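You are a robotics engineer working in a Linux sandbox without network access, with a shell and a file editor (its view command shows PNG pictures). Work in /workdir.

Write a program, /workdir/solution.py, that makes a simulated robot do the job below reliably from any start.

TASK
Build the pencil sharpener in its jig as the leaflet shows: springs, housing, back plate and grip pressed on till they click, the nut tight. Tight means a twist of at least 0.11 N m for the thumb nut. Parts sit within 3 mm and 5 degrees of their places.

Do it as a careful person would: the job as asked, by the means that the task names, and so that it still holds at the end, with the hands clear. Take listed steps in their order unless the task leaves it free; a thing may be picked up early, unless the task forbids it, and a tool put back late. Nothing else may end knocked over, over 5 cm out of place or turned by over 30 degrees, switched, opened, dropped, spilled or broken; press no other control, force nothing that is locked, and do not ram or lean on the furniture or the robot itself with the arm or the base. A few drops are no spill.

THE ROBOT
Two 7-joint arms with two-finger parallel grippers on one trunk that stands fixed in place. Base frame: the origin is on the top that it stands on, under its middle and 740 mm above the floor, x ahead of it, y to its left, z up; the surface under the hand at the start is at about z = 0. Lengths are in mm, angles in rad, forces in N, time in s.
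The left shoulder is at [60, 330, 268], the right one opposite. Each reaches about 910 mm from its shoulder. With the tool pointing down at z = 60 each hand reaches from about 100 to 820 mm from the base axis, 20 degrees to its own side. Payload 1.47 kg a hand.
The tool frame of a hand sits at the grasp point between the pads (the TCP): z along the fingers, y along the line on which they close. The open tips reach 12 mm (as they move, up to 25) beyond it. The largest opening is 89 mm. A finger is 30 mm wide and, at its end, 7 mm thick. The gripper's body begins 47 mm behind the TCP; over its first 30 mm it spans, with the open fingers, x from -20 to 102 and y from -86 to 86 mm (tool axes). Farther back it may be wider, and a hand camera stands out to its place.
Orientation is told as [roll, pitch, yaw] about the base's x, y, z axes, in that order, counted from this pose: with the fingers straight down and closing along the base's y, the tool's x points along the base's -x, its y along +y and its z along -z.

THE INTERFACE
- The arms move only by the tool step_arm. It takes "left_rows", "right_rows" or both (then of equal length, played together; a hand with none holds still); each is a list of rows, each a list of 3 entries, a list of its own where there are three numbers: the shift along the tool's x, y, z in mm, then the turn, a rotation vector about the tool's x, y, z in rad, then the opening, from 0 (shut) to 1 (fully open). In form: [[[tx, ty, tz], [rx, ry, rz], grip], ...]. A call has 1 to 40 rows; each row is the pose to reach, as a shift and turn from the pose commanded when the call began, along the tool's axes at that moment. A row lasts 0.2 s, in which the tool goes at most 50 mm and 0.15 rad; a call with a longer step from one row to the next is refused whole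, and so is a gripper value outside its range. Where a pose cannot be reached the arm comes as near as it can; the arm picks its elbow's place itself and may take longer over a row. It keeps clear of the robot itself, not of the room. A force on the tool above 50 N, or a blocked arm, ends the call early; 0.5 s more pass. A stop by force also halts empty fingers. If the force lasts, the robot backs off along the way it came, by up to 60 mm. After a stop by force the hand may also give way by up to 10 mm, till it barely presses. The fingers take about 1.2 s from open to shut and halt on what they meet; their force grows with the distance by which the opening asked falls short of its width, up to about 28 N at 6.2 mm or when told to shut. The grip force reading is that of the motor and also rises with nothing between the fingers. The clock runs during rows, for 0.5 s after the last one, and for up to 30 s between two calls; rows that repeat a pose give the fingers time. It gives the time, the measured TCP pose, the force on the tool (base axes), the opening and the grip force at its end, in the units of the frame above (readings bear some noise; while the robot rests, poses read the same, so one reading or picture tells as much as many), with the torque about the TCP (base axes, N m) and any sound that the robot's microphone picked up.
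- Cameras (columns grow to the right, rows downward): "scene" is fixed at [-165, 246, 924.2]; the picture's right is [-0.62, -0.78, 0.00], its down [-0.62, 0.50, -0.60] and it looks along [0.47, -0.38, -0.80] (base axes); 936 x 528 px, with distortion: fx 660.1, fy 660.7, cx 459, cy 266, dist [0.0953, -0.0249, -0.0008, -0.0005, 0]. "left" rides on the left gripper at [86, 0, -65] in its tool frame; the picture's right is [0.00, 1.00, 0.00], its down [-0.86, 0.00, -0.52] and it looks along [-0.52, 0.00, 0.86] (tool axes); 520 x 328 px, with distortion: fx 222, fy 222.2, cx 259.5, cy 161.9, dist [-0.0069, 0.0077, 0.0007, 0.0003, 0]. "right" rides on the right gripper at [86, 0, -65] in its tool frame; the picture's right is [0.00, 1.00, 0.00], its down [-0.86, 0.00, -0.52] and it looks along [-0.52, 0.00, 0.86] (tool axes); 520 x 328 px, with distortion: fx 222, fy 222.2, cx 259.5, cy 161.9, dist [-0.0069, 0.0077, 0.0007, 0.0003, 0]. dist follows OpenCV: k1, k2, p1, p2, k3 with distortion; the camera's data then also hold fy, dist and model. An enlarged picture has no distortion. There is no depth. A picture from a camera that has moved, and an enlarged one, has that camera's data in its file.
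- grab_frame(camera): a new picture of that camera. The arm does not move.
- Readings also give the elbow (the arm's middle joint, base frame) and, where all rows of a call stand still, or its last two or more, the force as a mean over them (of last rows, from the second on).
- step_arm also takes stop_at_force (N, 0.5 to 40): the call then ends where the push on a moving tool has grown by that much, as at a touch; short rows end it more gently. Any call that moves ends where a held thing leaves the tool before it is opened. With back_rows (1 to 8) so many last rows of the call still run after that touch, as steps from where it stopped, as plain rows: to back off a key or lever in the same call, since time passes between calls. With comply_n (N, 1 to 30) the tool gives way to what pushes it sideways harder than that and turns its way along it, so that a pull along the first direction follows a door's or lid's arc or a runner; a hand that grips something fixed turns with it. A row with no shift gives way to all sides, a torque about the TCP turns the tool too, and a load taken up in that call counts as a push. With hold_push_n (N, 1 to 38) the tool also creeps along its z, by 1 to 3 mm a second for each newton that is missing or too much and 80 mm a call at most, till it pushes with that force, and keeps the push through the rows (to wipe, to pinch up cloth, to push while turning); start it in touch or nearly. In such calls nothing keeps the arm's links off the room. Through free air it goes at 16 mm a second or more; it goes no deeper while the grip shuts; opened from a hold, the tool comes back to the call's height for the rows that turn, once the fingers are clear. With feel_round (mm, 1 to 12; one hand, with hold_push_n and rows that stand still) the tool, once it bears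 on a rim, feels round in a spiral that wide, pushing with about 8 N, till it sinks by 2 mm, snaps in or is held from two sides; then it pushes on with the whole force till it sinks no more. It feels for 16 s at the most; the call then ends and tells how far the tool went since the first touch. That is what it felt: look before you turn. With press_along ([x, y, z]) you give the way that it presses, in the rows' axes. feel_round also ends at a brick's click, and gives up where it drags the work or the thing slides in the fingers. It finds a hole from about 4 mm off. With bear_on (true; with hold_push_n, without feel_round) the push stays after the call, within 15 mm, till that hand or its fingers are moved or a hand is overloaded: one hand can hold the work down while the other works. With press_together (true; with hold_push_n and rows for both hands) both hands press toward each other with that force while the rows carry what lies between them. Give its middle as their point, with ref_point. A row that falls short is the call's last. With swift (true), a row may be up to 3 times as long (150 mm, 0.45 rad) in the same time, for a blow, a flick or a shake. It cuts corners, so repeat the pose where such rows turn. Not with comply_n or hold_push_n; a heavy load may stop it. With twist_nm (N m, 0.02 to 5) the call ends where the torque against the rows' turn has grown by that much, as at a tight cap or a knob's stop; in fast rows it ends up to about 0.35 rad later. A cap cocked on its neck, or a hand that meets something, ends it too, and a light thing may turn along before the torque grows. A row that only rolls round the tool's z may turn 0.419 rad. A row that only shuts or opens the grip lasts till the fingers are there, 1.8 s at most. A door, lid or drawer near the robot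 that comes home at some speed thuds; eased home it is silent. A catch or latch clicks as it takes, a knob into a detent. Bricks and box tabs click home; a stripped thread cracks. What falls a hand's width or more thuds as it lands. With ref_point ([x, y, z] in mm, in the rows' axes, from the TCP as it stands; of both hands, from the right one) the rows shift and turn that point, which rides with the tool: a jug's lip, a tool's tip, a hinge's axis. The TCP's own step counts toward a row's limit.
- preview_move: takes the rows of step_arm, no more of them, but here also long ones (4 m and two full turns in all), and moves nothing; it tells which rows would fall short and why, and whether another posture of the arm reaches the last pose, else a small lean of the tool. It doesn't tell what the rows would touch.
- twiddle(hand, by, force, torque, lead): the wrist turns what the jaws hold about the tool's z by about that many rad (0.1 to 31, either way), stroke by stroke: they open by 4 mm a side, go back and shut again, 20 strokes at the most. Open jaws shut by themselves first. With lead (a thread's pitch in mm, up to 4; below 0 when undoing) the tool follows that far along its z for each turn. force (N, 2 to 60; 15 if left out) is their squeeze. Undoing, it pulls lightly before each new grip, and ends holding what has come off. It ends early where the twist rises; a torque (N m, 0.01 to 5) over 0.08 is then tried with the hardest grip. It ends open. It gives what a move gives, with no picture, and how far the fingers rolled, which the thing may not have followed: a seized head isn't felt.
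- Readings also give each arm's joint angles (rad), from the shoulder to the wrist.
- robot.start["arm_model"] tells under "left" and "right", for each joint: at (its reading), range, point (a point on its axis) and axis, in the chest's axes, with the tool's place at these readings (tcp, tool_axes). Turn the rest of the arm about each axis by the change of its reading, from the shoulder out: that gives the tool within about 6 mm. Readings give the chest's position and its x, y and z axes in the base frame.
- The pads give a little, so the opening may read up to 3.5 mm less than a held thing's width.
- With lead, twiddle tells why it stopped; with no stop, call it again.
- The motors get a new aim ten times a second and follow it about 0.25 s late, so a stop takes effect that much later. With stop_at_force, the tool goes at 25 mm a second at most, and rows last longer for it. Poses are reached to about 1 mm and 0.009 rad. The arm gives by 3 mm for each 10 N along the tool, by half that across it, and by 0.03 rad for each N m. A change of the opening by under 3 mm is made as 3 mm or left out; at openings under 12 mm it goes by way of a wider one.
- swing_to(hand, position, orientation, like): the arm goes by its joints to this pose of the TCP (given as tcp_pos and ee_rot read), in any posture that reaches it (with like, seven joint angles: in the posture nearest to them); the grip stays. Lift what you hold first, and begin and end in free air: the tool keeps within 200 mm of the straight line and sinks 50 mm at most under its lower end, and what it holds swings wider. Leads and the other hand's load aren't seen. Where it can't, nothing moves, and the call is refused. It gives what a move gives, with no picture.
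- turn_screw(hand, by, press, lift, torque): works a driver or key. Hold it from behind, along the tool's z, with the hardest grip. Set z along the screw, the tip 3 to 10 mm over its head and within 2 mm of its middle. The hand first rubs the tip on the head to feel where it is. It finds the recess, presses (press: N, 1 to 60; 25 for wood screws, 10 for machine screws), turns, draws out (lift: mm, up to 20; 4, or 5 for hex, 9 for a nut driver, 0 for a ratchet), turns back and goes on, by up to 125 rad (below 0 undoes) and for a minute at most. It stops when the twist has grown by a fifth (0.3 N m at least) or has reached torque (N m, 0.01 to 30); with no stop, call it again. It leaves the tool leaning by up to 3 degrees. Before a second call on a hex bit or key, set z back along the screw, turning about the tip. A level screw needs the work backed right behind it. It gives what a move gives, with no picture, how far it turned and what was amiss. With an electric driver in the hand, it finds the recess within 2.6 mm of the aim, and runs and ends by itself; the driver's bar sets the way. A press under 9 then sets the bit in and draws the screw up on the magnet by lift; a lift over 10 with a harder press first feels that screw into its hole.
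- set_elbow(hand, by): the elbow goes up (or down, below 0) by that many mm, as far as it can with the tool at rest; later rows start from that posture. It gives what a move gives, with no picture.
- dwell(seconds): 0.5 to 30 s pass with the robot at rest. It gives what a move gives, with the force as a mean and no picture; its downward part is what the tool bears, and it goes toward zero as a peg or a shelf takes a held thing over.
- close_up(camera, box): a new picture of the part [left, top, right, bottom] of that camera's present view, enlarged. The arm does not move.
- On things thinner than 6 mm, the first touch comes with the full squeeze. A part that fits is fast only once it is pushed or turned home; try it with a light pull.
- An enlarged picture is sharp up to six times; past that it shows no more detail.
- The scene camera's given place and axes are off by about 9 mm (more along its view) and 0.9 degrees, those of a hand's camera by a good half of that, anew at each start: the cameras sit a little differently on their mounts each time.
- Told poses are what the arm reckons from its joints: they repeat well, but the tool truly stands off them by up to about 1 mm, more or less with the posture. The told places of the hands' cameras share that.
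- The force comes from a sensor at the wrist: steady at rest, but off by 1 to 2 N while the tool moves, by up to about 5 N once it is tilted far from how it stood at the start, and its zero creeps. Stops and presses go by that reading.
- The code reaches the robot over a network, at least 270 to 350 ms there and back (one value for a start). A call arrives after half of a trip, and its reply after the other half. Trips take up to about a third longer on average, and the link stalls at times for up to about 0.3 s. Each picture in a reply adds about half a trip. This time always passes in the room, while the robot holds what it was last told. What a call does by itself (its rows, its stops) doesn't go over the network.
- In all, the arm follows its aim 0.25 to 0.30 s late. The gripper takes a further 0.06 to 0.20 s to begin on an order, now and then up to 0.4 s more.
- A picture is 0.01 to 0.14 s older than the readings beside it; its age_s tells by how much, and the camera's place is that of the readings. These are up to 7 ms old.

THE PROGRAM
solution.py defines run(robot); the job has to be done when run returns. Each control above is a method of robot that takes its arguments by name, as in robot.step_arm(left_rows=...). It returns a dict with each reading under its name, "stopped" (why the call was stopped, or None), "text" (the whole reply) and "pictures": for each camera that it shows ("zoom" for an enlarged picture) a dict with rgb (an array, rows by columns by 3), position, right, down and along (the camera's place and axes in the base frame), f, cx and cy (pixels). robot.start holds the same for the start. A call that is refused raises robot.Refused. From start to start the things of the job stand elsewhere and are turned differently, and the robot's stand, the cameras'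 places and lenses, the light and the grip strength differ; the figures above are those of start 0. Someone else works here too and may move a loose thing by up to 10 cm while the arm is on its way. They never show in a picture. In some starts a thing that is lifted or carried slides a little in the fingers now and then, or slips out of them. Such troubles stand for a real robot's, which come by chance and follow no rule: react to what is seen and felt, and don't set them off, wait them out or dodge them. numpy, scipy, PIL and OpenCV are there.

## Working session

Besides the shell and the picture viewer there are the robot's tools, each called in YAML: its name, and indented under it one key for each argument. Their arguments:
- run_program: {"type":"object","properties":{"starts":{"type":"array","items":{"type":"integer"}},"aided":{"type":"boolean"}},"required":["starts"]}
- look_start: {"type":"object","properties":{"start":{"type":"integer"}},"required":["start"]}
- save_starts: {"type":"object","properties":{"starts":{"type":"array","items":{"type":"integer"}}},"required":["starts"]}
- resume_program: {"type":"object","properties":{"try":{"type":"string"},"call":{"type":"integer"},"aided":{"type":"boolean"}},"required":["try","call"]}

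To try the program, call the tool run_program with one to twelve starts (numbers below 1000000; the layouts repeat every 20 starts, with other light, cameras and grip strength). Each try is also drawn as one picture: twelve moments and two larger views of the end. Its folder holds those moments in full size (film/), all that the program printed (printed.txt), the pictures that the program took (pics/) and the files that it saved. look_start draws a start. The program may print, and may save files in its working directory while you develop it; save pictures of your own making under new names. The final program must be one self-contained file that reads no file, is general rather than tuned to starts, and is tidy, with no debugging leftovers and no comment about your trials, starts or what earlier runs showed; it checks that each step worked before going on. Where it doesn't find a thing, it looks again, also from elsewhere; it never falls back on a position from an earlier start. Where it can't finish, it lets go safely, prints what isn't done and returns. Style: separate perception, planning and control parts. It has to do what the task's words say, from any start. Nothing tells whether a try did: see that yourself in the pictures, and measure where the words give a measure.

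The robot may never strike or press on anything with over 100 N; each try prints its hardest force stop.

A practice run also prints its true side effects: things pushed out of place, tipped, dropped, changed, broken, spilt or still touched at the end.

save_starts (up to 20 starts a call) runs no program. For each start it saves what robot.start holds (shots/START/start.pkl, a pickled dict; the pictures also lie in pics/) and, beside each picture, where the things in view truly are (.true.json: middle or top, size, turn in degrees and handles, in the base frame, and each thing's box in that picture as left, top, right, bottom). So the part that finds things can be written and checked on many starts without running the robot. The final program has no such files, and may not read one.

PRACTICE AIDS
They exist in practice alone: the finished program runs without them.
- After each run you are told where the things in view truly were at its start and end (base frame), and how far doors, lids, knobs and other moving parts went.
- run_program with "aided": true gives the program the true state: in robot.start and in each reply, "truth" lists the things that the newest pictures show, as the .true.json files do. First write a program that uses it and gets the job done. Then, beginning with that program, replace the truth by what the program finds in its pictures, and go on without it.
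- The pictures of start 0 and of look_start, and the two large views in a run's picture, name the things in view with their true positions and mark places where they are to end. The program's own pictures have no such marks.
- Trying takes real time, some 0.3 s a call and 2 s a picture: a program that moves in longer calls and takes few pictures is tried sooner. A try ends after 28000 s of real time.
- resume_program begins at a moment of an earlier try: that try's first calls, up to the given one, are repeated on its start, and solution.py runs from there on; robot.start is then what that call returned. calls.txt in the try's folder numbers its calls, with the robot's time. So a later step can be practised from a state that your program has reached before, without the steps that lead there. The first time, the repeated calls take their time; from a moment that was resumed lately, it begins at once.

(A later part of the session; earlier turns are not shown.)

run_program:
  starts: [3,1,2,5,6,7,9,13,15,17,18,19]
  aided: true

```text
start 3: the program ran to its end; ended at 102 s after 68 calls; force stops 0; side effects: none; picture: runs/031_start3/film.png
truly, at the start (base frame, mm): chuck middle [252.0, 318.0, 23.0], turned -142.0 degrees; front plate middle [505.0, 284.0, 29.0], turned -137.0 degrees; bush middle [144.0, 262.0, 7.0], turned -142.0 degrees; spindle middle [192.0, -9.0, 44.0], turned -122.0 degrees; fluted roller middle [164.0, -53.0, 26.0], turned -122.0 degrees; ring gear middle [48.0, 163.0, 4.0], turned -94.0 degrees; clear drawer middle [296.0, 243.0, 27.0], turned -98.0 degrees; collar middle [166.0, 62.0, 4.0], turned -124.0 degrees; crank middle [-35.0, 91.0, 12.0], turned -103.0 degrees; feed spring middle [140.0, -91.0,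 27.0], turned -122.0 degrees; feed spring middle [116.0, -129.0, 27.0], turned -122.0 degrees; housing middle [520.0, 411.0, 26.0], turned -150.0 degrees; back plate middle [413.0, 197.0, 6.0], turned -11.0 degrees; thumb nut middle [-90.0, -119.0, 7.0], turned -143.0 degrees; crank grip middle [13.0, -145.0, 13.0], turned -169.0 degrees; leaflet middle [535.0, 36.0, 133.0], turned -142.0 degrees
truly, at the end (base frame, mm): chuck middle [252.0, 318.0, 23.0], turned -142.0 degrees; front plate middle [505.0, 284.0, 29.0], turned -137.0 degrees; bush middle [144.0, 262.0, 7.0], turned -142.0 degrees; spindle middle [192.0, -9.0, 44.0], turned -122.0 degrees; fluted roller middle [164.0, -53.0, 26.0], turned -122.0 degrees; ring gear middle [48.0, 163.0, 4.0], turned -94.0 degrees; clear drawer middle [296.0, 243.0, 27.0], turned -98.0 degrees; collar middle [166.0, 62.0, 4.0], turned -124.0 degrees; crank middle [-35.0, 91.0, 12.0], turned -103.0 degrees; feed spring middle [140.0, -91.0, 27.0], turned -122.0 degrees; feed spring middle [116.0, -129.0, 27.0], turned -122.0 degrees; housing middle [520.0, 411.0, 26.0], turned -150.0 degrees; back plate middle [413.0, 197.0, 6.0], turned -11.0 degrees; thumb nut middle [-90.0, -119.0, 7.0], turned -143.0 degrees; crank grip middle [13.0, -145.0, 13.0], turned -169.0 degrees; leaflet middle [535.0, 36.0, 133.0], turned -142.0 degrees
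travel [320.00 330.00 600.00 | 0.000 0.000 3.142] 1 7.4 [-0.049 -0.265  0.03   1.124  0.01   2.279 -0.01 ] 8.2
travel [300.00 0.00 330.00 | 0.000 0.000 3.142] 1 16.2 [ 0.869 -0.241  0.065  2.     0.016  1.382  0.929] 7.6
11.02346420288086 [('[276.39 129.14 0.42 | -0.000 -0.000 -0.789]', 0.69), ('[246.87 158.92 0.18 | -0.000 0.000 2.353]', 0.24), ('[246.37 88.03 0.63 | -0.000 0.000 -2.376]', 0.2), ('[190.41 215.65 -0.40 | -0.000 0.000 2.355]', 0.15)]
travel [262.30 143.33 330.40 | 0.000 0.000 -0.789] 1 28.8 [ 1.138  0.126  0.031  1.597 -0.005  1.421 -1.182] 6.1
leaflet [528.14 41.76 0.40 | -0.000 0.000 -0.904] 0.7661677002906799 5.350298166275024 {'name': 'leaflet', 'centre': [535.0, 36.0, 133.0], 'size': [420.0, 193.0, 265.0], 'yaw': -142.0, 'tilt': 0, 'foot_top_z': [0.0, 265.0]}
travel [353.84 235.64 160.40 | 0.000 0.000 2.353] 1 41.0 [ 1.101  0.634 -0.012  1.347  0.007  1.157  1.88 ] 7.7
travel [169.35 52.44 160.40 | 0.000 0.000 2.353] 1 46.3 [ 1.311 -0.15  -0.017  2.412 -0.005  0.876  2.087] 3.3
travel [261.60 144.04 160.40 | 0.000 0.000 2.010] 1 51.1 [ 1.147  0.223  0.023  1.965 -0.007  0.958  2.304] 3.3
travel [261.60 144.04 160.40 | -0.000 -0.000 -2.723] 1 57.3 [ 1.133  0.222  0.038  1.967 -0.01   0.956  0.761] 3.3
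travel [261.60 144.04 160.40 | 0.000 0.000 -1.173] 1 63.2 [ 1.176  0.218 -0.005  1.972 -0.003  0.949 -0.798] 3.6
travel [261.60 144.04 160.40 | 0.000 0.000 0.377] 1 69.0 [ 1.075  0.22   0.101  1.97  -0.031  0.951 -2.328] 3.6
cal [266.53 130.05 0.40 | -0.001 -0.002 -0.786] 0.6860839612260298 [-0.72 8.44 3.31 | 0.001 0.001 -0.003]
vp 0.8493094444274902 175.94799785763507
travel [422.29 43.03 330.00 | 0.000 0.000 0.058] 1 77.7 [ 0.833  0.143 -0.035  1.576  0.003  1.422 -2.403] 4.9
vp 0.8483972549438477 83.5249799307778
no route [-234.96 -59.81 330.00 | 0.000 0.000 0.458]
no route [-234.96 -59.81 330.00 | 0.000 0.000 -0.742]
no route [-153.84 -134.12 330.00 | 0.000 0.000 0.458]
no route [-323.44 21.24 330.00 | 0.000 0.000 0.458]
no route [-323.44 21.24 330.00 | 0.000 0.000 -0.742]
no route [-153.84 -134.12 330.00 | 0.000 0.000 1.658]
travel [165.08 -59.71 330.00 | 0.000 0.000 1.942] 1 90.9 [ 1.124 -0.651  0.056  2.318  0.033  1.47   2.361] 6.9
vp 0.7481856346130371 51.58800016219732
travel [248.43 154.66 330.00 | 0.000 0.000 1.942] 1 99.1 [ 1.134  0.145  0.072  1.574 -0.01   1.424  2.405] 3.8

start 1: the program ran to its end; ended at 105 s after 70 calls; force stops 0; side effects: none; picture: runs/031_start1/film.png
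truly, at the start (base frame, mm): chuck middle [134.0, -44.0, 23.0], turned -127.0 degrees; front plate middle [280.0, 174.0, 29.0], turned -70.0 degrees; bush middle [162.0, -162.0, 7.0], turned -114.0 degrees; spindle middle [386.0, -283.0, 44.0], turned -98.0 degrees; fluted roller middle [379.0, -334.0, 26.0], turned -98.0 degrees; ring gear middle [131.0, -224.0, 4.0], turned -78.0 degrees; clear drawer middle [129.0, 44.0, 27.0], turned -103.0 degrees; collar middle [215.0, -284.0, 4.0], turned -74.0 degrees; crank middle [256.0, -438.0, 12.0], turned -128.0 degrees; feed spring middle [373.0, -378.0, 27.0], turned -98.0 degrees; feed spring middle [367.0, -423.0, 27.0], turned -98.0 degrees; housing middle [325.0, 273.0, 26.0], turned -81.0 degrees; back plate middle [305.0, 37.0, 6.0], turned -14.0 degrees; crank grip middle [290.0, -355.0, 13.0], turned -85.0 degrees; leaflet middle [586.0, -147.0, 133.0], turned -81.0 degrees; pegged block middle [377.0, -349.0, 12.0], turned -98.0 degrees
truly, at the end (base frame, mm): chuck middle [134.0, -44.0, 23.0], turned -127.0 degrees; front plate middle [280.0, 174.0, 29.0], turned -70.0 degrees; bush middle [162.0, -162.0, 7.0], turned -114.0 degrees; spindle middle [386.0, -283.0, 44.0], turned -98.0 degrees; fluted roller middle [379.0, -334.0, 26.0], turned -98.0 degrees; ring gear middle [131.0, -224.0, 4.0], turned -78.0 degrees; clear drawer middle [129.0, 44.0, 27.0], turned -103.0 degrees; collar middle [215.0, -284.0, 4.0], turned -74.0 degrees; crank middle [256.0, -438.0, 12.0], turned -128.0 degrees; feed spring middle [373.0, -378.0, 27.0], turned -98.0 degrees; feed spring middle [367.0, -423.0, 27.0], turned -98.0 degrees; housing middle [325.0, 273.0, 26.0], turned -81.0 degrees; back plate middle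 [305.0, 37.0, 6.0], turned -14.0 degrees; thumb nut middle [181.0, -415.0, 7.0], turned -99.0 degrees; crank grip middle [290.0, -355.0, 13.0], turned -85.0 degrees; pegged block middle [377.0, -349.0, 12.0], turned -98.0 degrees
travel [320.10 330.10 600.00 | 0.000 0.000 3.142] 1 7.6 [-0.009 -0.258  0.005  1.119  0.002  2.285 -0.003] 3.5
travel [300.00 0.00 330.00 | 0.000 0.000 3.142] 2 16.2 [ 0.895 -0.244  0.04   2.005  0.012  1.377  0.934] 4.2
1.2087044715881348 [('[297.63 -118.80 2.15 | -0.000 -0.000 -0.007]', 0.72), ('[255.63 -118.55 2.12 | -0.000 0.000 3.136]', 0.28), ('[307.60 -128.34 -0.37 | -0.000 -0.000 1.585]', 0.18), ('[179.24 -121.59 0.47 | -0.000 -0.000 -3.069]', 0.17)]
travel [277.63 -118.66 330.40 | 0.000 0.000 -0.007] 1 29.0 [ 0.782 -0.599 -0.005  2.286 -0.009  1.454 -2.354] 4.5
leaflet [584.48 -149.36 0.39 | 0.000 0.000 0.155] 0.7622259259223938 1.8127713203430176 {'name': 'leaflet', 'centre': [586.0, -147.0, 133.0], 'size': [420.0, 193.0, 265.0], 'yaw': -81.0, 'tilt': 0, 'foot_top_z': [0.0, 265.0]}
travel [277.57 11.35 160.40 | 0.000 0.000 3.134] 1 39.8 [ 0.911 -0.126  0.089  2.388  0.016  0.88   0.995] 6.9
travel [275.69 -248.65 160.40 | 0.000 0.000 3.134] 1 45.1 [ 0.351 -0.841  0.007  2.911  0.007  1.07   0.356] 4.3
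travel [276.63 -118.65 160.40 | 0.000 0.000 1.615] 1 51.3 [ 0.726 -0.497  0.047  2.712  0.024  0.927  2.276] 5.3
travel [276.63 -118.65 160.40 | -0.000 -0.000 -3.119] 1 57.0 [ 0.798 -0.499 -0.024  2.714 -0.016  0.925  0.766] 4.3
travel [276.63 -118.65 160.40 | 0.000 0.000 -1.569] 1 62.9 [ 0.77  -0.499  0.003  2.712  0.002  0.927 -0.801] 4.5
travel [276.63 -118.65 160.40 | 0.000 0.000 -0.019] 1 68.7 [ 0.803 -0.499 -0.03   2.712 -0.014  0.927 -2.34 ] 4.6
cal [296.06 -119.94 0.40 | 0.002 -0.002 -0.003] 0.7173002281971189 [2.49 -3.19 1.81 | -0.009 -0.003 -0.003]
vp 1.8191144466400146 151.49850764209086
travel [460.10 -329.90 330.00 | 0.000 0.000 3.142] 1 80.3 [ 0.03  -0.269 -0.026  2.026 -0.007  1.382  0.007] 7.5
vp 1.1766362190246582 44.97632168344735
travel [248.53 154.76 330.00 | 0.000 0.000 -0.742] 1 90.0 [ 1.14   0.145  0.066  1.573 -0.012  1.424 -1.19 ] 5.5
vp 1.9712917804718018 23.897065666538026
travel [262.14 -537.93 330.00 | 0.000 0.000 2.342] 2 101.3 [-0.771 -0.648 -0.021  2.318 -0.01   1.471  0.014] 6.9

start 2: the program ran to its end; ended at 104 s after 71 calls; force stops 0; side effects: none; picture: runs/031_start2/film.png
truly, at the start (base frame, mm): chuck middle [138.0, -131.0, 23.0], turned -72.0 degrees; front plate middle [144.0, 110.0, 29.0], turned -92.0 degrees; bush middle [138.0, -225.0, 7.0], turned -92.0 degrees; spindle middle [317.0, -342.0, 44.0], turned -83.0 degrees; fluted roller middle [323.0, -393.0, 26.0], turned -83.0 degrees; ring gear middle [216.0, -411.0, 4.0], turned -48.0 degrees; clear drawer middle [125.0, -54.0, 27.0], turned -68.0 degrees; collar middle [231.0, -295.0, 4.0], turned -122.0 degrees; crank middle [134.0, -427.0, 12.0], turned -70.0 degrees; feed spring middle [328.0, -438.0, 27.0], turned -83.0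 degrees; feed spring middle [334.0, -482.0, 27.0], turned -83.0 degrees; housing middle [348.0, 213.0, 26.0], turned -78.0 degrees; back plate middle [313.0, -18.0, 6.0], turned 1.0 degrees; thumb nut middle [223.0, -570.0, 7.0], turned -74.0 degrees; crank grip middle [260.0, -486.0, 13.0], turned -81.0 degrees; leaflet middle [521.0, -139.0, 133.0], turned -89.0 degrees
truly, at the end (base frame, mm): chuck middle [138.0, -131.0, 23.0], turned -72.0 degrees; front plate middle [144.0, 110.0, 29.0], turned -92.0 degrees; bush middle [138.0, -225.0, 7.0], turned -92.0 degrees; spindle middle [317.0, -342.0, 44.0], turned -83.0 degrees; fluted roller middle [323.0, -393.0, 26.0], turned -83.0 degrees; ring gear middle [216.0, -411.0, 4.0], turned -48.0 degrees; clear drawer middle [125.0, -54.0, 27.0], turned -68.0 degrees; collar middle [231.0, -295.0, 4.0], turned -122.0 degrees; crank middle [134.0, -427.0, 12.0], turned -70.0 degrees; feed spring middle [328.0, -438.0, 27.0], turned -83.0 degrees; feed spring middle [334.0, -482.0, 27.0], turned -83.0 degrees; housing middle [348.0, 213.0, 26.0], turned -78.0 degrees; back plate middle [313.0, -18.0, 6.0], turned 1.0 degrees; thumb nut middle [223.0, -570.0, 7.0], turned -74.0 degrees; crank grip middle [260.0, -486.0, 13.0], turned -81.0 degrees; pegged block middle [325.0, -408.0, 12.0], turned -83.0 degrees
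travel [320.00 330.10 600.00 | 0.000 0.000 3.142] 1 7.4 [-0.021 -0.262  0.01   1.122  0.005  2.279 -0.007] 5.6
travel [300.00 0.00 330.00 | 0.000 0.000 3.142] 3 18.7 [ 0.895 -0.246  0.04   2.005  0.012  1.377  0.934] 8.3
7.254011392593384 [('[304.75 -169.14 1.19 | -0.000 -0.000 -0.006]', 0.67), ('[262.65 -168.87 1.23 | -0.000 0.000 3.137]', 0.29), ('[386.86 232.97 0.65 | -0.000 -0.000 0.215]', 0.2), ('[321.90 218.82 0.66 | -0.000 -0.000 -2.928]', 0.18)]
travel [284.75 -169.02 330.40 | 0.000 0.000 -0.006] 1 31.4 [ 0.635 -0.695 -0.01   2.344 -0.005  1.491 -2.512] 6.9
leaflet [512.06 -141.35 0.39 | -0.000 0.000 0.023] 0.7559059262275696 3.7839457988739014 {'name': 'leaflet', 'centre': [521.0, -139.0, 133.0], 'size': [420.0, 193.0, 265.0], 'yaw': -89.0, 'tilt': 0, 'foot_top_z': [0.0, 265.0]}
travel [284.52 -39.02 160.40 | 0.000 0.000 3.136] 1 43.2 [ 0.895 -0.251  0.017  2.51   0.003  0.885  0.915] 7.9
travel [282.99 -299.02 160.40 | 0.000 0.000 3.136] 1 48.3 [ 0.138 -0.873  0.003  2.923  0.002  1.089  0.141] 4.3
travel [283.75 -169.02 160.40 | 0.000 0.000 1.465] 1 54.6 [ 0.581 -0.614  0.045  2.787  0.03   0.969  2.281] 4.4
travel [283.75 -169.02 160.40 | 0.000 0.000 3.015] 1 60.1 [ 0.616 -0.616  0.007  2.791  0.005  0.967  0.747] 4.1
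travel [283.75 -169.02 160.40 | -0.000 -0.000 -1.718] 1 65.6 [ 0.62  -0.616  0.003  2.791  0.003  0.965 -0.801] 3.2
travel [283.75 -169.02 160.40 | 0.000 0.000 -0.168] 1 71.1 [ 0.644 -0.616 -0.021  2.789 -0.014  0.965 -2.34 ] 3.5
cal [295.84 -170.12 0.40 | -0.000 -0.000 0.000] 0.6729201708745111 [1.15 2.57 4.99 | -0.013 0.000 -0.002]
vp 1.273911952972412 161.64400144270627
travel [460.00 -329.90 330.00 | 0.000 0.000 3.142] 1 82.0 [-0.024 -0.269  0.019  2.026  0.009  1.384 -0.01 ] 5.8
vp 1.0684480667114258 39.68580232439946
travel [422.29 43.13 330.00 | 0.000 0.000 2.742] 1 91.0 [ 0.756  0.145  0.051  1.574 -0.009  1.424  1.204] 4.8
vp 1.4274060726165771 23.465963133039327
travel [262.04 -537.93 330.00 | 0.000 0.000 2.342] 2 101.5 [-0.773 -0.651 -0.017  2.32  -0.01   1.47   0.016] 5.2

start 5: the program ran to its end; ended at 102 s after 69 calls; force stops 0; side effects: none; picture: runs/031_start5/film.png
truly, at the start (base frame, mm): chuck middle [170.0, -14.0, 23.0], turned -75.0 degrees; front plate middle [240.0, 166.0, 29.0], turned -81.0 degrees; bush middle [110.0, -104.0, 7.0], turned -67.0 degrees; spindle middle [319.0, -236.0, 44.0], turned -87.0 degrees; fluted roller middle [322.0, -287.0, 26.0], turned -87.0 degrees; ring gear middle [139.0, -233.0, 4.0], turned -63.0 degrees; clear drawer middle [130.0, 78.0, 27.0], turned -120.0 degrees; collar middle [219.0, -269.0, 4.0], turned -74.0 degrees; crank middle [184.0, -456.0, 12.0], turned -79.0 degrees; feed spring middle [324.0, -332.0, 27.0], turned -87.0 degrees; feed spring middle [326.0, -377.0, 27.0], turned -87.0 degrees; housing middle [295.0, 292.0, 26.0], turned -114.0 degrees; back plate middle [308.0, 32.0, 6.0], turned 14.0 degrees; thumb nut middle [129.0, -393.0, 7.0], turned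 -93.0 degrees; leaflet middle [521.0, -139.0, 133.0], turned -100.0 degrees; pegged block middle [322.0, -302.0, 12.0], turned -87.0 degrees
truly, at the end (base frame, mm): chuck middle [170.0, -14.0, 23.0], turned -75.0 degrees; front plate middle [240.0, 166.0, 29.0], turned -81.0 degrees; bush middle [110.0, -104.0, 7.0], turned -67.0 degrees; spindle middle [319.0, -236.0, 44.0], turned -87.0 degrees; fluted roller middle [322.0, -287.0, 26.0], turned -87.0 degrees; ring gear middle [139.0, -233.0, 4.0], turned -63.0 degrees; clear drawer middle [130.0, 78.0, 27.0], turned -120.0 degrees; collar middle [219.0, -269.0, 4.0], turned -74.0 degrees; crank middle [184.0, -456.0, 12.0], turned -79.0 degrees; feed spring middle [324.0, -332.0, 27.0], turned -87.0 degrees; feed spring middle [326.0, -377.0, 27.0], turned -87.0 degrees; housing middle [295.0, 292.0, 26.0], turned -114.0 degrees; back plate middle [308.0, 32.0, 6.0], turned 14.0 degrees; thumb nut middle [129.0, -393.0, 7.0], turned -93.0 degrees; crank grip middle [240.0, -520.0, 13.0], turned -117.0 degrees
travel [320.10 329.90 600.00 | 0.000 0.000 3.142] 1 7.4 [-0.007 -0.264  0.007  1.124 -0.002  2.281 -0.002] 3.5
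travel [300.00 0.00 330.00 | 0.000 0.000 3.142] 1 14.2 [ 0.909 -0.241  0.03   2.     0.005  1.381  0.937] 3.3
1.1136398315429688 [('[297.52 -121.43 1.94 | -0.000 -0.000 -0.009]', 0.7), ('[255.48 -121.15 2.01 | -0.000 0.000 3.134]', 0.26), ('[312.81 294.43 1.92 | 0.000 -0.000 -0.431]', 0.2), ('[272.07 314.01 1.14 | -0.000 0.000 2.707]', 0.15)]
travel [277.52 -121.25 330.40 | 0.000 0.000 -0.009] 1 26.4 [ 0.78  -0.607 -0.012  2.29  -0.005  1.457 -2.361] 4.1
leaflet [517.77 -140.01 0.40 | 0.000 -0.000 -0.199] 0.7901623845100403 1.9039123058319092 {'name': 'leaflet', 'centre': [521.0, -139.0, 133.0], 'size': [420.0, 193.0, 265.0], 'yaw': -100.0, 'tilt': 0, 'foot_top_z': [0.0, 265.0]}
travel [277.67 8.76 160.40 | 0.000 0.000 3.133] 1 37.2 [ 0.883 -0.133  0.113  2.393  0.024  0.883  0.988] 5.4
travel [275.37 -251.23 160.40 | 0.000 0.000 3.133] 1 42.5 [ 0.342 -0.845  0.009  2.911  0.009  1.077  0.353] 3.9
travel [276.52 -121.24 160.40 | 0.000 0.000 1.609] 1 48.6 [ 0.721 -0.506  0.044  2.716  0.026  0.932  2.271] 5.7
travel [276.52 -121.24 160.40 | -0.000 -0.000 -3.124] 1 54.2 [ 0.798 -0.506 -0.03   2.717 -0.017  0.93   0.764] 5.5
travel [276.52 -121.24 160.40 | -0.000 -0.000 -1.574] 1 59.9 [ 0.761 -0.506  0.007  2.719  0.003  0.927 -0.805] 4.5
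travel [276.52 -121.24 160.40 | 0.000 0.000 -0.024] 1 65.6 [ 0.782 -0.508 -0.016  2.719 -0.005  0.929 -2.342] 4.6
cal [296.17 -119.96 0.40 | 0.002 0.000 -0.002] 0.7115929126880459 [1.73 0.57 1.01 | -0.004 -0.005 -0.011]
vp 1.3056025505065918 149.8144325348636
travel [460.10 -330.10 330.00 | 0.000 0.000 3.142] 1 77.2 [ 0.01  -0.267 -0.012  2.026  0.002  1.384  0.002] 7.7
vp 2.097240924835205 44.80556323809566
travel [422.39 42.93 330.00 | 0.000 0.000 2.742] 1 87.7 [ 0.757  0.14   0.049  1.581 -0.009  1.417  1.206] 5.5
vp 4.246791124343872 23.863704120978056
travel [165.18 -600.39 330.00 | 0.000 0.000 1.942] 2 98.7 [-1.159 -0.644 -0.03   2.314 -0.017  1.473  0.017] 8.1

start 6: the program ran to its end; ended at 110 s after 71 calls; force stops 0; side effects: none; picture: runs/031_start6/film.png
truly, at the start (base frame, mm): chuck middle [113.0, -67.0, 23.0], turned -101.0 degrees; front plate middle [203.0, 130.0, 29.0], turned -94.0 degrees; bush middle [122.0, -236.0, 7.0], turned -108.0 degrees; spindle middle [288.0, -339.0, 44.0], turned -80.0 degrees; fluted roller middle [297.0, -390.0, 26.0], turned -80.0 degrees; ring gear middle [161.0, -436.0, 4.0], turned -80.0 degrees; clear drawer middle [114.0, 17.0, 27.0], turned -106.0 degrees; collar middle [214.0, -322.0, 4.0], turned -88.0 degrees; crank middle [72.0, -426.0, 12.0], turned -117.0 degrees; feed spring middle [305.0, -434.0, 27.0], turned -80.0 degrees; feed spring middle [313.0, -479.0, 27.0], turned -80.0 degrees; housing middle [233.0, 226.0, 26.0], turned -70.0 degrees; back plate middle [278.0, 4.0, 6.0], turned -16.0 degrees; thumb nut middle [326.0, -542.0, 7.0], turned -56.0 degrees; crank grip middle [381.0, -509.0, 13.0], turned -101.0 degrees; leaflet middle [499.0, -226.0, 133.0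], turned -77.0 degrees
truly, at the end (base frame, mm): chuck middle [113.0, -67.0, 23.0], turned -101.0 degrees; front plate middle [203.0, 130.0, 29.0], turned -94.0 degrees; bush middle [122.0, -236.0, 7.0], turned -108.0 degrees; spindle middle [288.0, -339.0, 44.0], turned -80.0 degrees; fluted roller middle [297.0, -390.0, 26.0], turned -80.0 degrees; ring gear middle [161.0, -436.0, 4.0], turned -80.0 degrees; clear drawer middle [114.0, 17.0, 27.0], turned -106.0 degrees; collar middle [214.0, -322.0, 4.0], turned -88.0 degrees; crank middle [72.0, -426.0, 12.0], turned -117.0 degrees; feed spring middle [305.0, -434.0, 27.0], turned -80.0 degrees; feed spring middle [313.0, -479.0, 27.0], turned -80.0 degrees; housing middle [233.0, 226.0, 26.0], turned -70.0 degrees; back plate middle [278.0, 4.0, 6.0], turned -16.0 degrees; thumb nut middle [326.0, -542.0, 7.0], turned -56.0 degrees; crank grip middle [381.0, -509.0, 13.0], turned -101.0 degrees; pegged block middle [300.0, -405.0, 12.0], turned -80.0 degrees
travel [320.00 329.90 600.00 | 0.000 0.000 3.142] 1 7.0 [ 0.01  -0.262 -0.005  1.122 -0.005  2.281  0.002] 2.9
travel [300.00 0.00 330.00 | 0.000 0.000 3.142] 3 18.5 [ 0.902 -0.239  0.035  1.997  0.009  1.384  0.934] 6.5
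1.2215197086334229 [('[246.03 -166.13 5.42 | -0.000 0.000 -0.003]', 0.69), ('[254.38 -176.02 1.89 | 0.000 0.000 1.566]', 0.25), ('[204.30 -166.80 3.34 | -0.000 0.000 3.141]', 0.25), ('[254.18 -218.00 2.09 | -0.000 0.000 -1.576]', 0.22)]
travel [226.03 -166.06 330.40 | 0.000 0.000 -0.003] 1 31.2 [ 0.799 -0.853 -0.012  2.428 -0.009  1.566 -2.351] 8.6
leaflet [499.12 -232.46 0.45 | -0.000 -0.000 0.213] 0.7582699060440063 1.6848268508911133 {'name': 'leaflet', 'centre': [499.0, -226.0, 133.0], 'size': [420.0, 193.0, 265.0], 'yaw': -77.0, 'tilt': 0, 'foot_top_z': [0.0, 265.0]}
travel [225.48 -36.05 160.40 | 0.000 0.000 3.138] 1 41.8 [ 1.002 -0.361  0.054  2.606  0.024  0.901  1.042] 8.4
travel [224.58 -296.05 160.40 | 0.000 0.000 3.138] 1 47.4 [ 0.199 -1.232  0.007  3.049  0.005  1.326  0.204] 4.0
travel [225.03 -166.05 160.40 | 0.000 0.000 1.624] 1 54.4 [ 0.738 -0.829  0.047  2.902  0.037  1.068  2.269] 5.4
travel [225.03 -166.05 160.40 | -0.000 -0.000 -3.109] 1 60.3 [ 0.763 -0.831  0.019  2.906  0.016  1.066  0.738] 4.5
travel [225.03 -166.05 160.40 | 0.000 0.000 -1.559] 1 66.3 [ 0.778 -0.833  0.007  2.906  0.005  1.066 -0.803] 4.4
travel [225.03 -166.05 160.40 | 0.000 0.000 -0.009] 1 72.3 [ 0.796 -0.833 -0.016  2.906 -0.009  1.065 -2.34 ] 5.2
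cal [245.68 -170.54 0.40 | -0.000 -0.001 -0.001] 0.6794730029818007 [5.79 -4.26 5.12 | -0.004 -0.003 -0.002]
vp 3.6657845973968506 137.35153735701527
travel [428.42 -485.87 330.00 | 0.000 0.000 2.742] 1 83.9 [-0.382 -0.267 -0.016  2.026  0.     1.382  0.005] 8.4
vp 6.416038513183594 47.84701768709617
travel [338.68 -43.16 330.00 | 0.000 0.000 2.742] 1 94.4 [ 0.759 -0.271  0.035  2.03   0.01   1.379  1.194] 5.5
vp 1.1083319187164307 33.29134729537073
travel [204.94 -702.92 330.00 | 0.000 0.000 0.742] 2 106.5 [-1.164 -0.269 -0.031  2.028 -0.007  1.382  1.204] 6.8

start 7: the program ran to its end; ended at 103 s after 69 calls; force stops 0; side effects: none; picture: runs/031_start7/film.png
truly, at the start (base frame, mm): chuck middle [137.0, 16.0, 23.0], turned -72.0 degrees; front plate middle [135.0, 215.0, 29.0], turned -78.0 degrees; bush middle [284.0, -141.0, 7.0], turned -81.0 degrees; spindle middle [403.0, -212.0, 44.0], turned -113.0 degrees; fluted roller middle [383.0, -260.0, 26.0], turned -113.0 degrees; ring gear middle [71.0, -223.0, 4.0], turned -74.0 degrees; clear drawer middle [67.0, 123.0, 27.0], turned -119.0 degrees; collar middle [222.0, -189.0, 4.0], turned -129.0 degrees; crank middle [250.0, -253.0, 12.0], turned -117.0 degrees; feed spring middle [366.0, -301.0, 27.0], turned -113.0 degrees; feed spring middle [348.0, -343.0, 27.0], turned -113.0 degrees; housing middle [331.0, 302.0, 26.0], turned -78.0 degrees; back plate middle [293.0, 131.0, 6.0], turned 1.0 degrees; crank grip middle [139.0, -388.0, 13.0], turned -95.0 degrees; pegged block middle [377.0, -273.0, 12.0], turned -113.0 degrees; leaflet middle [558.0, 30.0, 133.0], turned -90.0 degrees
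truly, at the end (base frame, mm): chuck middle [137.0, 16.0, 23.0], turned -72.0 degrees; front plate middle [135.0, 215.0, 29.0], turned -78.0 degrees; bush middle [284.0, -141.0, 7.0], turned -81.0 degrees; spindle middle [403.0, -212.0, 44.0], turned -113.0 degrees; fluted roller middle [383.0, -260.0, 26.0], turned -113.0 degrees; ring gear middle [71.0, -223.0, 4.0], turned -74.0 degrees; clear drawer middle [67.0, 123.0, 27.0], turned -119.0 degrees; collar middle [222.0, -189.0, 4.0], turned -129.0 degrees; crank middle [250.0, -253.0, 12.0], turned -117.0 degrees; feed spring middle [366.0, -301.0, 27.0], turned -113.0 degrees; feed spring middle [348.0, -343.0, 27.0], turned -113.0 degrees; housing middle [331.0, 302.0, 26.0], turned -78.0 degrees; back plate middle [293.0, 131.0, 6.0], turned 1.0 degrees; thumb nut middle [74.0, -403.0, 7.0], turned -100.0 degrees; crank grip middle [139.0, -388.0, 13.0], turned -95.0 degrees
travel [320.10 329.90 600.00 | 0.000 0.000 3.142] 1 7.3 [ 0.014 -0.265 -0.01   1.126 -0.002  2.278  0.009] 3.6
travel [300.00 0.00 330.00 | 0.000 0.000 3.142] 1 16.0 [ 0.935 -0.243  0.003  2.004  0.005  1.379  0.935] 4.3
1.0276720523834229 [('[248.12 -74.14 -5.25 | 0.000 -0.000 -0.005]', 0.64), ('[206.72 -72.67 -0.66 | -0.000 -0.000 3.137]', 0.24), ('[260.69 -125.56 0.59 | -0.000 0.000 -1.570]', 0.18), ('[134.88 -76.10 -0.30 | -0.000 0.000 -3.095]', 0.14)]
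travel [228.12 -74.03 330.40 | 0.000 0.000 -0.005] 1 28.4 [ 0.998 -0.588 -0.007  2.278 -0.002  1.452 -2.145] 7.6
leaflet [549.64 26.27 0.40 | 0.000 0.000 -0.007] 0.7294658422470093 1.686844825744629 {'name': 'leaflet', 'centre': [558.0, 30.0, 133.0], 'size': [420.0, 193.0, 265.0], 'yaw': -90.0, 'tilt': 0, 'foot_top_z': [0.0, 265.0]}
travel [227.82 55.97 160.40 | 0.000 0.000 3.136] 1 39.1 [ 1.042 -0.072  0.117  2.328  0.012  0.885  1.155] 7.2
travel [226.43 -204.02 160.40 | 0.000 0.000 3.136] 1 44.4 [ 0.627 -0.969  0.019  2.962  0.019  1.147  0.635] 4.3
travel [227.12 -74.02 160.40 | 0.000 0.000 1.834] 1 50.4 [ 0.944 -0.489  0.051  2.705  0.03   0.925  2.274] 4.9
travel [227.12 -74.02 160.40 | -0.000 -0.000 -2.899] 1 56.2 [ 0.965 -0.483  0.028  2.702  0.017  0.925  0.737] 4.5
travel [227.12 -74.02 160.40 | 0.000 0.000 -1.349] 1 62.1 [ 1.019 -0.487 -0.024  2.704 -0.016  0.925 -0.784] 3.9
travel [227.12 -74.02 160.40 | 0.000 0.000 0.201] 1 67.8 [ 1.002 -0.485 -0.01   2.705 -0.003  0.922 -2.349] 4.5
cal [246.12 -70.09 0.40 | 0.001 -0.003 -0.001] 0.7069541457126949 [-2.44 3.31 -8.16 | -0.006 -0.005 -0.006]
vp 1.3427159786224365 120.81378468621298
travel [460.10 -330.10 330.00 | 0.000 0.000 3.142] 1 79.4 [ 0.007 -0.271 -0.005  2.03  -0.003  1.381  0.003] 8.5
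vp 5.192996501922607 54.85485737748952
travel [338.78 -43.16 330.00 | 0.000 0.000 2.742] 1 88.6 [ 0.759 -0.271  0.035  2.03   0.007  1.381  1.19 ] 4.9
vp 1.4016735553741455 37.518294539176196
travel [165.18 -600.39 330.00 | 0.000 0.000 1.942] 2 99.7 [-1.161 -0.644 -0.028  2.314 -0.016  1.475  0.017] 6.0

start 9: the program ran to its end; ended at 112 s after 71 calls; force stops 0; side effects: none; picture: runs/031_start9/film.png
truly, at the start (base frame, mm): chuck middle [125.0, -40.0, 23.0], turned -82.0 degrees; front plate middle [188.0, 111.0, 29.0], turned -98.0 degrees; bush middle [124.0, -271.0, 7.0], turned -87.0 degrees; spindle middle [308.0, -315.0, 44.0], turned -81.0 degrees; fluted roller middle [316.0, -365.0, 26.0], turned -81.0 degrees; ring gear middle [167.0, -411.0, 4.0], turned -40.0 degrees; clear drawer middle [177.0, 31.0, 27.0], turned -91.0 degrees; collar middle [193.0, -294.0, 4.0], turned -94.0 degrees; crank middle [211.0, -529.0, 12.0], turned -89.0 degrees; feed spring middle [323.0, -410.0, 27.0], turned -81.0 degrees; feed spring middle [329.0, -454.0, 27.0], turned -81.0 degrees; housing middle [163.0, 212.0, 26.0], turned -104.0 degrees; back plate middle [283.0, -21.0, 6.0], turned -21.0 degrees; thumb nut middle [337.0, -526.0, 7.0], turned -91.0 degrees; crank grip middle [153.0, -578.0, 13.0], turned -79.0 degrees; leaflet middle [516.0, -199.0, 133.0], turned -81.0 degrees
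truly, at the end (base frame, mm): chuck middle [125.0, -40.0, 23.0], turned -82.0 degrees; front plate middle [188.0, 111.0, 29.0], turned -98.0 degrees; bush middle [124.0, -271.0, 7.0], turned -87.0 degrees; spindle middle [308.0, -315.0, 44.0], turned -81.0 degrees; fluted roller middle [316.0, -365.0, 26.0], turned -81.0 degrees; ring gear middle [167.0, -411.0, 4.0], turned -40.0 degrees; clear drawer middle [177.0, 31.0, 27.0], turned -91.0 degrees; collar middle [193.0, -294.0, 4.0], turned -94.0 degrees; crank middle [211.0, -529.0, 12.0], turned -89.0 degrees; feed spring middle [323.0, -410.0, 27.0], turned -81.0 degrees; feed spring middle [329.0, -454.0, 27.0], turned -81.0 degrees; housing middle [163.0, 212.0, 26.0], turned -104.0 degrees; back plate middle [283.0, -21.0, 6.0], turned -21.0 degrees; thumb nut middle [337.0, -526.0, 7.0], turned -91.0 degrees; crank grip middle [153.0, -578.0, 13.0], turned -79.0 degrees
travel [320.00 330.10 600.00 | 0.000 0.000 3.142] 1 7.1 [ 0.059 -0.262 -0.033  1.122 -0.017  2.283  0.014] 2.9
travel [300.00 0.00 330.00 | 0.000 0.000 3.142] 3 19.6 [ 0.908 -0.239  0.028  1.998  0.007  1.384  0.937] 6.3
1.1516835689544678 [('[241.54 -173.60 -5.37 | 0.000 -0.000 0.003]', 0.69), ('[199.85 -173.42 -4.43 | 0.000 0.000 -3.135]', 0.28), ('[252.34 -223.29 -1.42 | 0.000 -0.000 -1.559]', 0.22), ('[251.84 -181.30 -1.54 | -0.000 -0.000 1.583]', 0.2)]
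travel [221.54 -173.66 330.40 | 0.000 0.000 0.003] 1 32.6 [ 0.791 -0.881 -0.012  2.44  -0.007  1.583 -2.363] 5.1
leaflet [520.36 -196.19 0.38 | 0.000 0.000 0.200] 0.7233312129974365 1.842606544494629 {'name': 'leaflet', 'centre': [516.0, -199.0, 133.0], 'size': [420.0, 193.0, 265.0], 'yaw': -81.0, 'tilt': 0, 'foot_top_z': [0.0, 265.0]}
travel [220.14 -43.66 160.40 | -0.000 -0.000 -3.139] 1 43.5 [ 1.018 -0.398  0.045  2.635  0.017  0.901  1.047] 8.6
travel [220.93 -303.66 160.40 | -0.000 -0.000 -3.139] 1 49.5 [ 0.159 -1.269  0.005  3.056  0.003  1.353  0.157] 4.5
travel [220.54 -173.66 160.40 | 0.000 0.000 1.613] 1 56.8 [ 0.726 -0.88   0.045  2.925  0.04   1.096  2.262] 5.8
travel [220.54 -173.66 160.40 | -0.000 -0.000 -3.120] 1 62.9 [ 0.747 -0.878  0.024  2.925  0.021  1.093  0.73 ] 5.1
travel [220.54 -173.66 160.40 | 0.000 0.000 -1.570] 1 69.0 [ 0.778 -0.88  -0.007  2.925 -0.005  1.096 -0.792] 5.2
travel [220.54 -173.66 160.40 | 0.000 0.000 -0.020] 1 75.1 [ 0.785 -0.881 -0.016  2.927 -0.01   1.094 -2.34 ] 5.0
cal [245.50 -170.46 0.40 | -0.003 0.000 0.002] 0.6806736759243073 [-3.45 -0.01 -10.20 | -0.002 -0.001 -0.000]
vp 1.675365686416626 139.81553123092974
travel [350.00 -329.90 330.00 | 0.000 0.000 3.142] 1 86.7 [-0.016 -0.648  0.01   2.318  0.007  1.47  -0.005] 7.7
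vp 4.057983636856079 42.19465334809426
travel [338.68 -42.96 330.00 | 0.000 0.000 2.742] 1 96.2 [ 0.759 -0.272  0.035  2.03   0.012  1.379  1.19 ] 5.7
vp 6.685096263885498 33.29733441493997
travel [204.94 -702.72 330.00 | 0.000 0.000 0.742] 2 108.9 [-1.166 -0.265 -0.028  2.021 -0.009  1.388  1.208] 7.7

start 13: the program ran to its end; ended at 103 s after 70 calls; force stops 0; side effects: none; picture: runs/031_start13/film.png
truly, at the start (base frame, mm): front plate middle [363.0, 146.0, 29.0], turned -90.0 degrees; bush middle [344.0, -243.0, 7.0], turned -99.0 degrees; spindle middle [336.0, -340.0, 44.0], turned -59.0 degrees; fluted roller middle [362.0, -385.0, 26.0], turned -59.0 degrees; ring gear middle [230.0, -420.0, 4.0], turned -30.0 degrees; clear drawer middle [238.0, -42.0, 27.0], turned -96.0 degrees; collar middle [201.0, -338.0, 4.0], turned -74.0 degrees; crank middle [121.0, -447.0, 12.0], turned -124.0 degrees; feed spring middle [385.0, -423.0, 27.0], turned -59.0 degrees; feed spring middle [408.0, -462.0, 27.0], turned -59.0 degrees; housing middle [280.0, 249.0, 26.0], turned -110.0 degrees; back plate middle [374.0, 14.0, 6.0], turned -23.0 degrees; thumb nut middle [143.0, -521.0, 7.0], turned -71.0 degrees; crank grip middle [357.0, -573.0, 13.0], turned -91.0 degrees; leaflet middle [580.0, -42.0, 133.0], turned -80.0 degrees
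truly, at the end (base frame, mm): chuck middle [140.0, -126.0, 23.0], turned -68.0 degrees; front plate middle [363.0, 146.0, 29.0], turned -90.0 degrees; bush middle [344.0, -243.0, 7.0], turned -99.0 degrees; spindle middle [336.0, -340.0, 44.0], turned -59.0 degrees; fluted roller middle [362.0, -385.0, 26.0], turned -59.0 degrees; ring gear middle [230.0, -420.0, 4.0], turned -30.0 degrees; clear drawer middle [238.0, -42.0, 27.0], turned -96.0 degrees; collar middle [201.0, -338.0, 4.0], turned -74.0 degrees; crank middle [121.0, -447.0, 12.0], turned -124.0 degrees; feed spring middle [385.0, -423.0, 27.0], turned -59.0 degrees; feed spring middle [408.0, -462.0, 27.0], turned -59.0 degrees; housing middle [280.0, 249.0, 26.0], turned -110.0 degrees; back plate middle [374.0, 14.0, 6.0], turned -23.0 degrees; thumb nut middle [143.0, -521.0, 7.0], turned -71.0 degrees; crank grip middle [357.0, -573.0, 13.0], turned -91.0 degrees; pegged block middle [370.0, -398.0, 12.0], turned -59.0 degrees
travel [320.00 329.90 600.00 | 0.000 0.000 3.142] 1 7.3 [ 0.003 -0.262 -0.002  1.124  0.     2.281  0.003] 3.4
travel [300.00 0.00 330.00 | 0.000 0.000 3.142] 3 17.4 [ 0.902 -0.241  0.035  2.002  0.009  1.379  0.932] 5.0
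1.1050872802734375 [('[295.17 -170.36 7.47 | -0.000 0.000 0.011]', 0.7), ('[254.02 -173.04 -0.96 | -0.000 0.000 -3.136]', 0.22), ('[284.13 260.54 1.81 | 0.000 0.000 -0.370]', 0.19), ('[245.36 277.02 1.13 | -0.000 -0.000 2.763]', 0.16)]
travel [275.17 -170.58 330.40 | 0.000 0.000 0.011] 1 30.1 [ 0.663 -0.728 -0.017  2.363 -0.009  1.503 -2.501] 5.0
leaflet [586.74 -33.19 0.39 | -0.000 -0.000 0.182] 0.7238436937332153 1.765596866607666 {'name': 'leaflet', 'centre': [580.0, -42.0, 133.0], 'size': [420.0, 193.0, 265.0], 'yaw': -80.0, 'tilt': 0, 'foot_top_z': [0.0, 265.0]}
travel [272.70 -40.60 160.40 | -0.000 -0.000 -3.130] 1 40.9 [ 0.897 -0.283  0.035  2.539  0.019  0.883  0.906] 7.6
travel [275.63 -300.59 160.40 | -0.000 -0.000 -3.130] 1 46.2 [ 0.134 -0.915  0.003  2.941  0.     1.115  0.124] 4.9
travel [274.17 -170.60 160.40 | 0.000 0.000 1.482] 1 52.6 [ 0.597 -0.654  0.04   2.81   0.031  0.99   2.271] 5.1
travel [274.17 -170.60 160.40 | 0.000 0.000 3.032] 1 58.3 [ 0.621 -0.651  0.017  2.81   0.01   0.986  0.738] 4.5
travel [274.17 -170.60 160.40 | -0.000 -0.000 -1.701] 1 64.1 [ 0.653 -0.658 -0.012  2.815 -0.012  0.983 -0.787] 4.9
travel [274.17 -170.60 160.40 | 0.000 0.000 -0.151] 1 69.8 [ 0.656 -0.656 -0.019  2.813 -0.01   0.983 -2.34 ] 4.1
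cal [295.68 -170.41 0.40 | -0.002 0.000 -0.001] 0.7262402674462979 [2.21 -3.06 5.96 | 0.007 -0.007 0.007]
vp 1.3436806201934814 163.6057867312607
travel [460.00 -330.10 330.00 | 0.000 0.000 3.142] 1 81.3 [-0.003 -0.269  0.002  2.026  0.003  1.384  0.   ] 7.5
vp 1.8216075897216797 45.33392516413345
travel [338.68 -43.16 330.00 | 0.000 0.000 2.742] 1 90.5 [ 0.757 -0.265  0.037  2.023  0.01   1.388  1.19 ] 6.5
vp 1.9453368186950684 26.66185059300695
travel [327.11 -443.03 330.00 | 0.000 0.000 2.742] 1 99.6 [-0.384 -0.646 -0.01   2.316 -0.009  1.473  0.009] 5.1

start 15: the program ran to its end; ended at 106 s after 69 calls; force stops 0; side effects: none; picture: runs/031_start15/film.png
truly, at the start (base frame, mm): chuck middle [134.0, -144.0, 23.0], turned -78.0 degrees; front plate middle [150.0, 137.0, 29.0], turned -73.0 degrees; bush middle [182.0, -279.0, 7.0], turned -96.0 degrees; spindle middle [350.0, -306.0, 44.0], turned -93.0 degrees; fluted roller middle [348.0, -357.0, 26.0], turned -93.0 degrees; clear drawer middle [139.0, -38.0, 27.0], turned -105.0 degrees; collar middle [145.0, -241.0, 4.0], turned -78.0 degrees; crank middle [282.0, -451.0, 12.0], turned -89.0 degrees; feed spring middle [345.0, -402.0, 27.0], turned -93.0 degrees; feed spring middle [343.0, -447.0, 27.0], turned -93.0 degrees; housing middle [385.0, 237.0, 26.0], turned -55.0 degrees; back plate middle [343.0, -23.0, 6.0], turned -11.0 degrees; crank grip middle [400.0, -526.0, 13.0], turned -94.0 degrees; leaflet middle [541.0, -64.0, 133.0], turned -81.0 degrees; pegged block middle [347.0, -372.0, 12.0], turned -93.0 degrees
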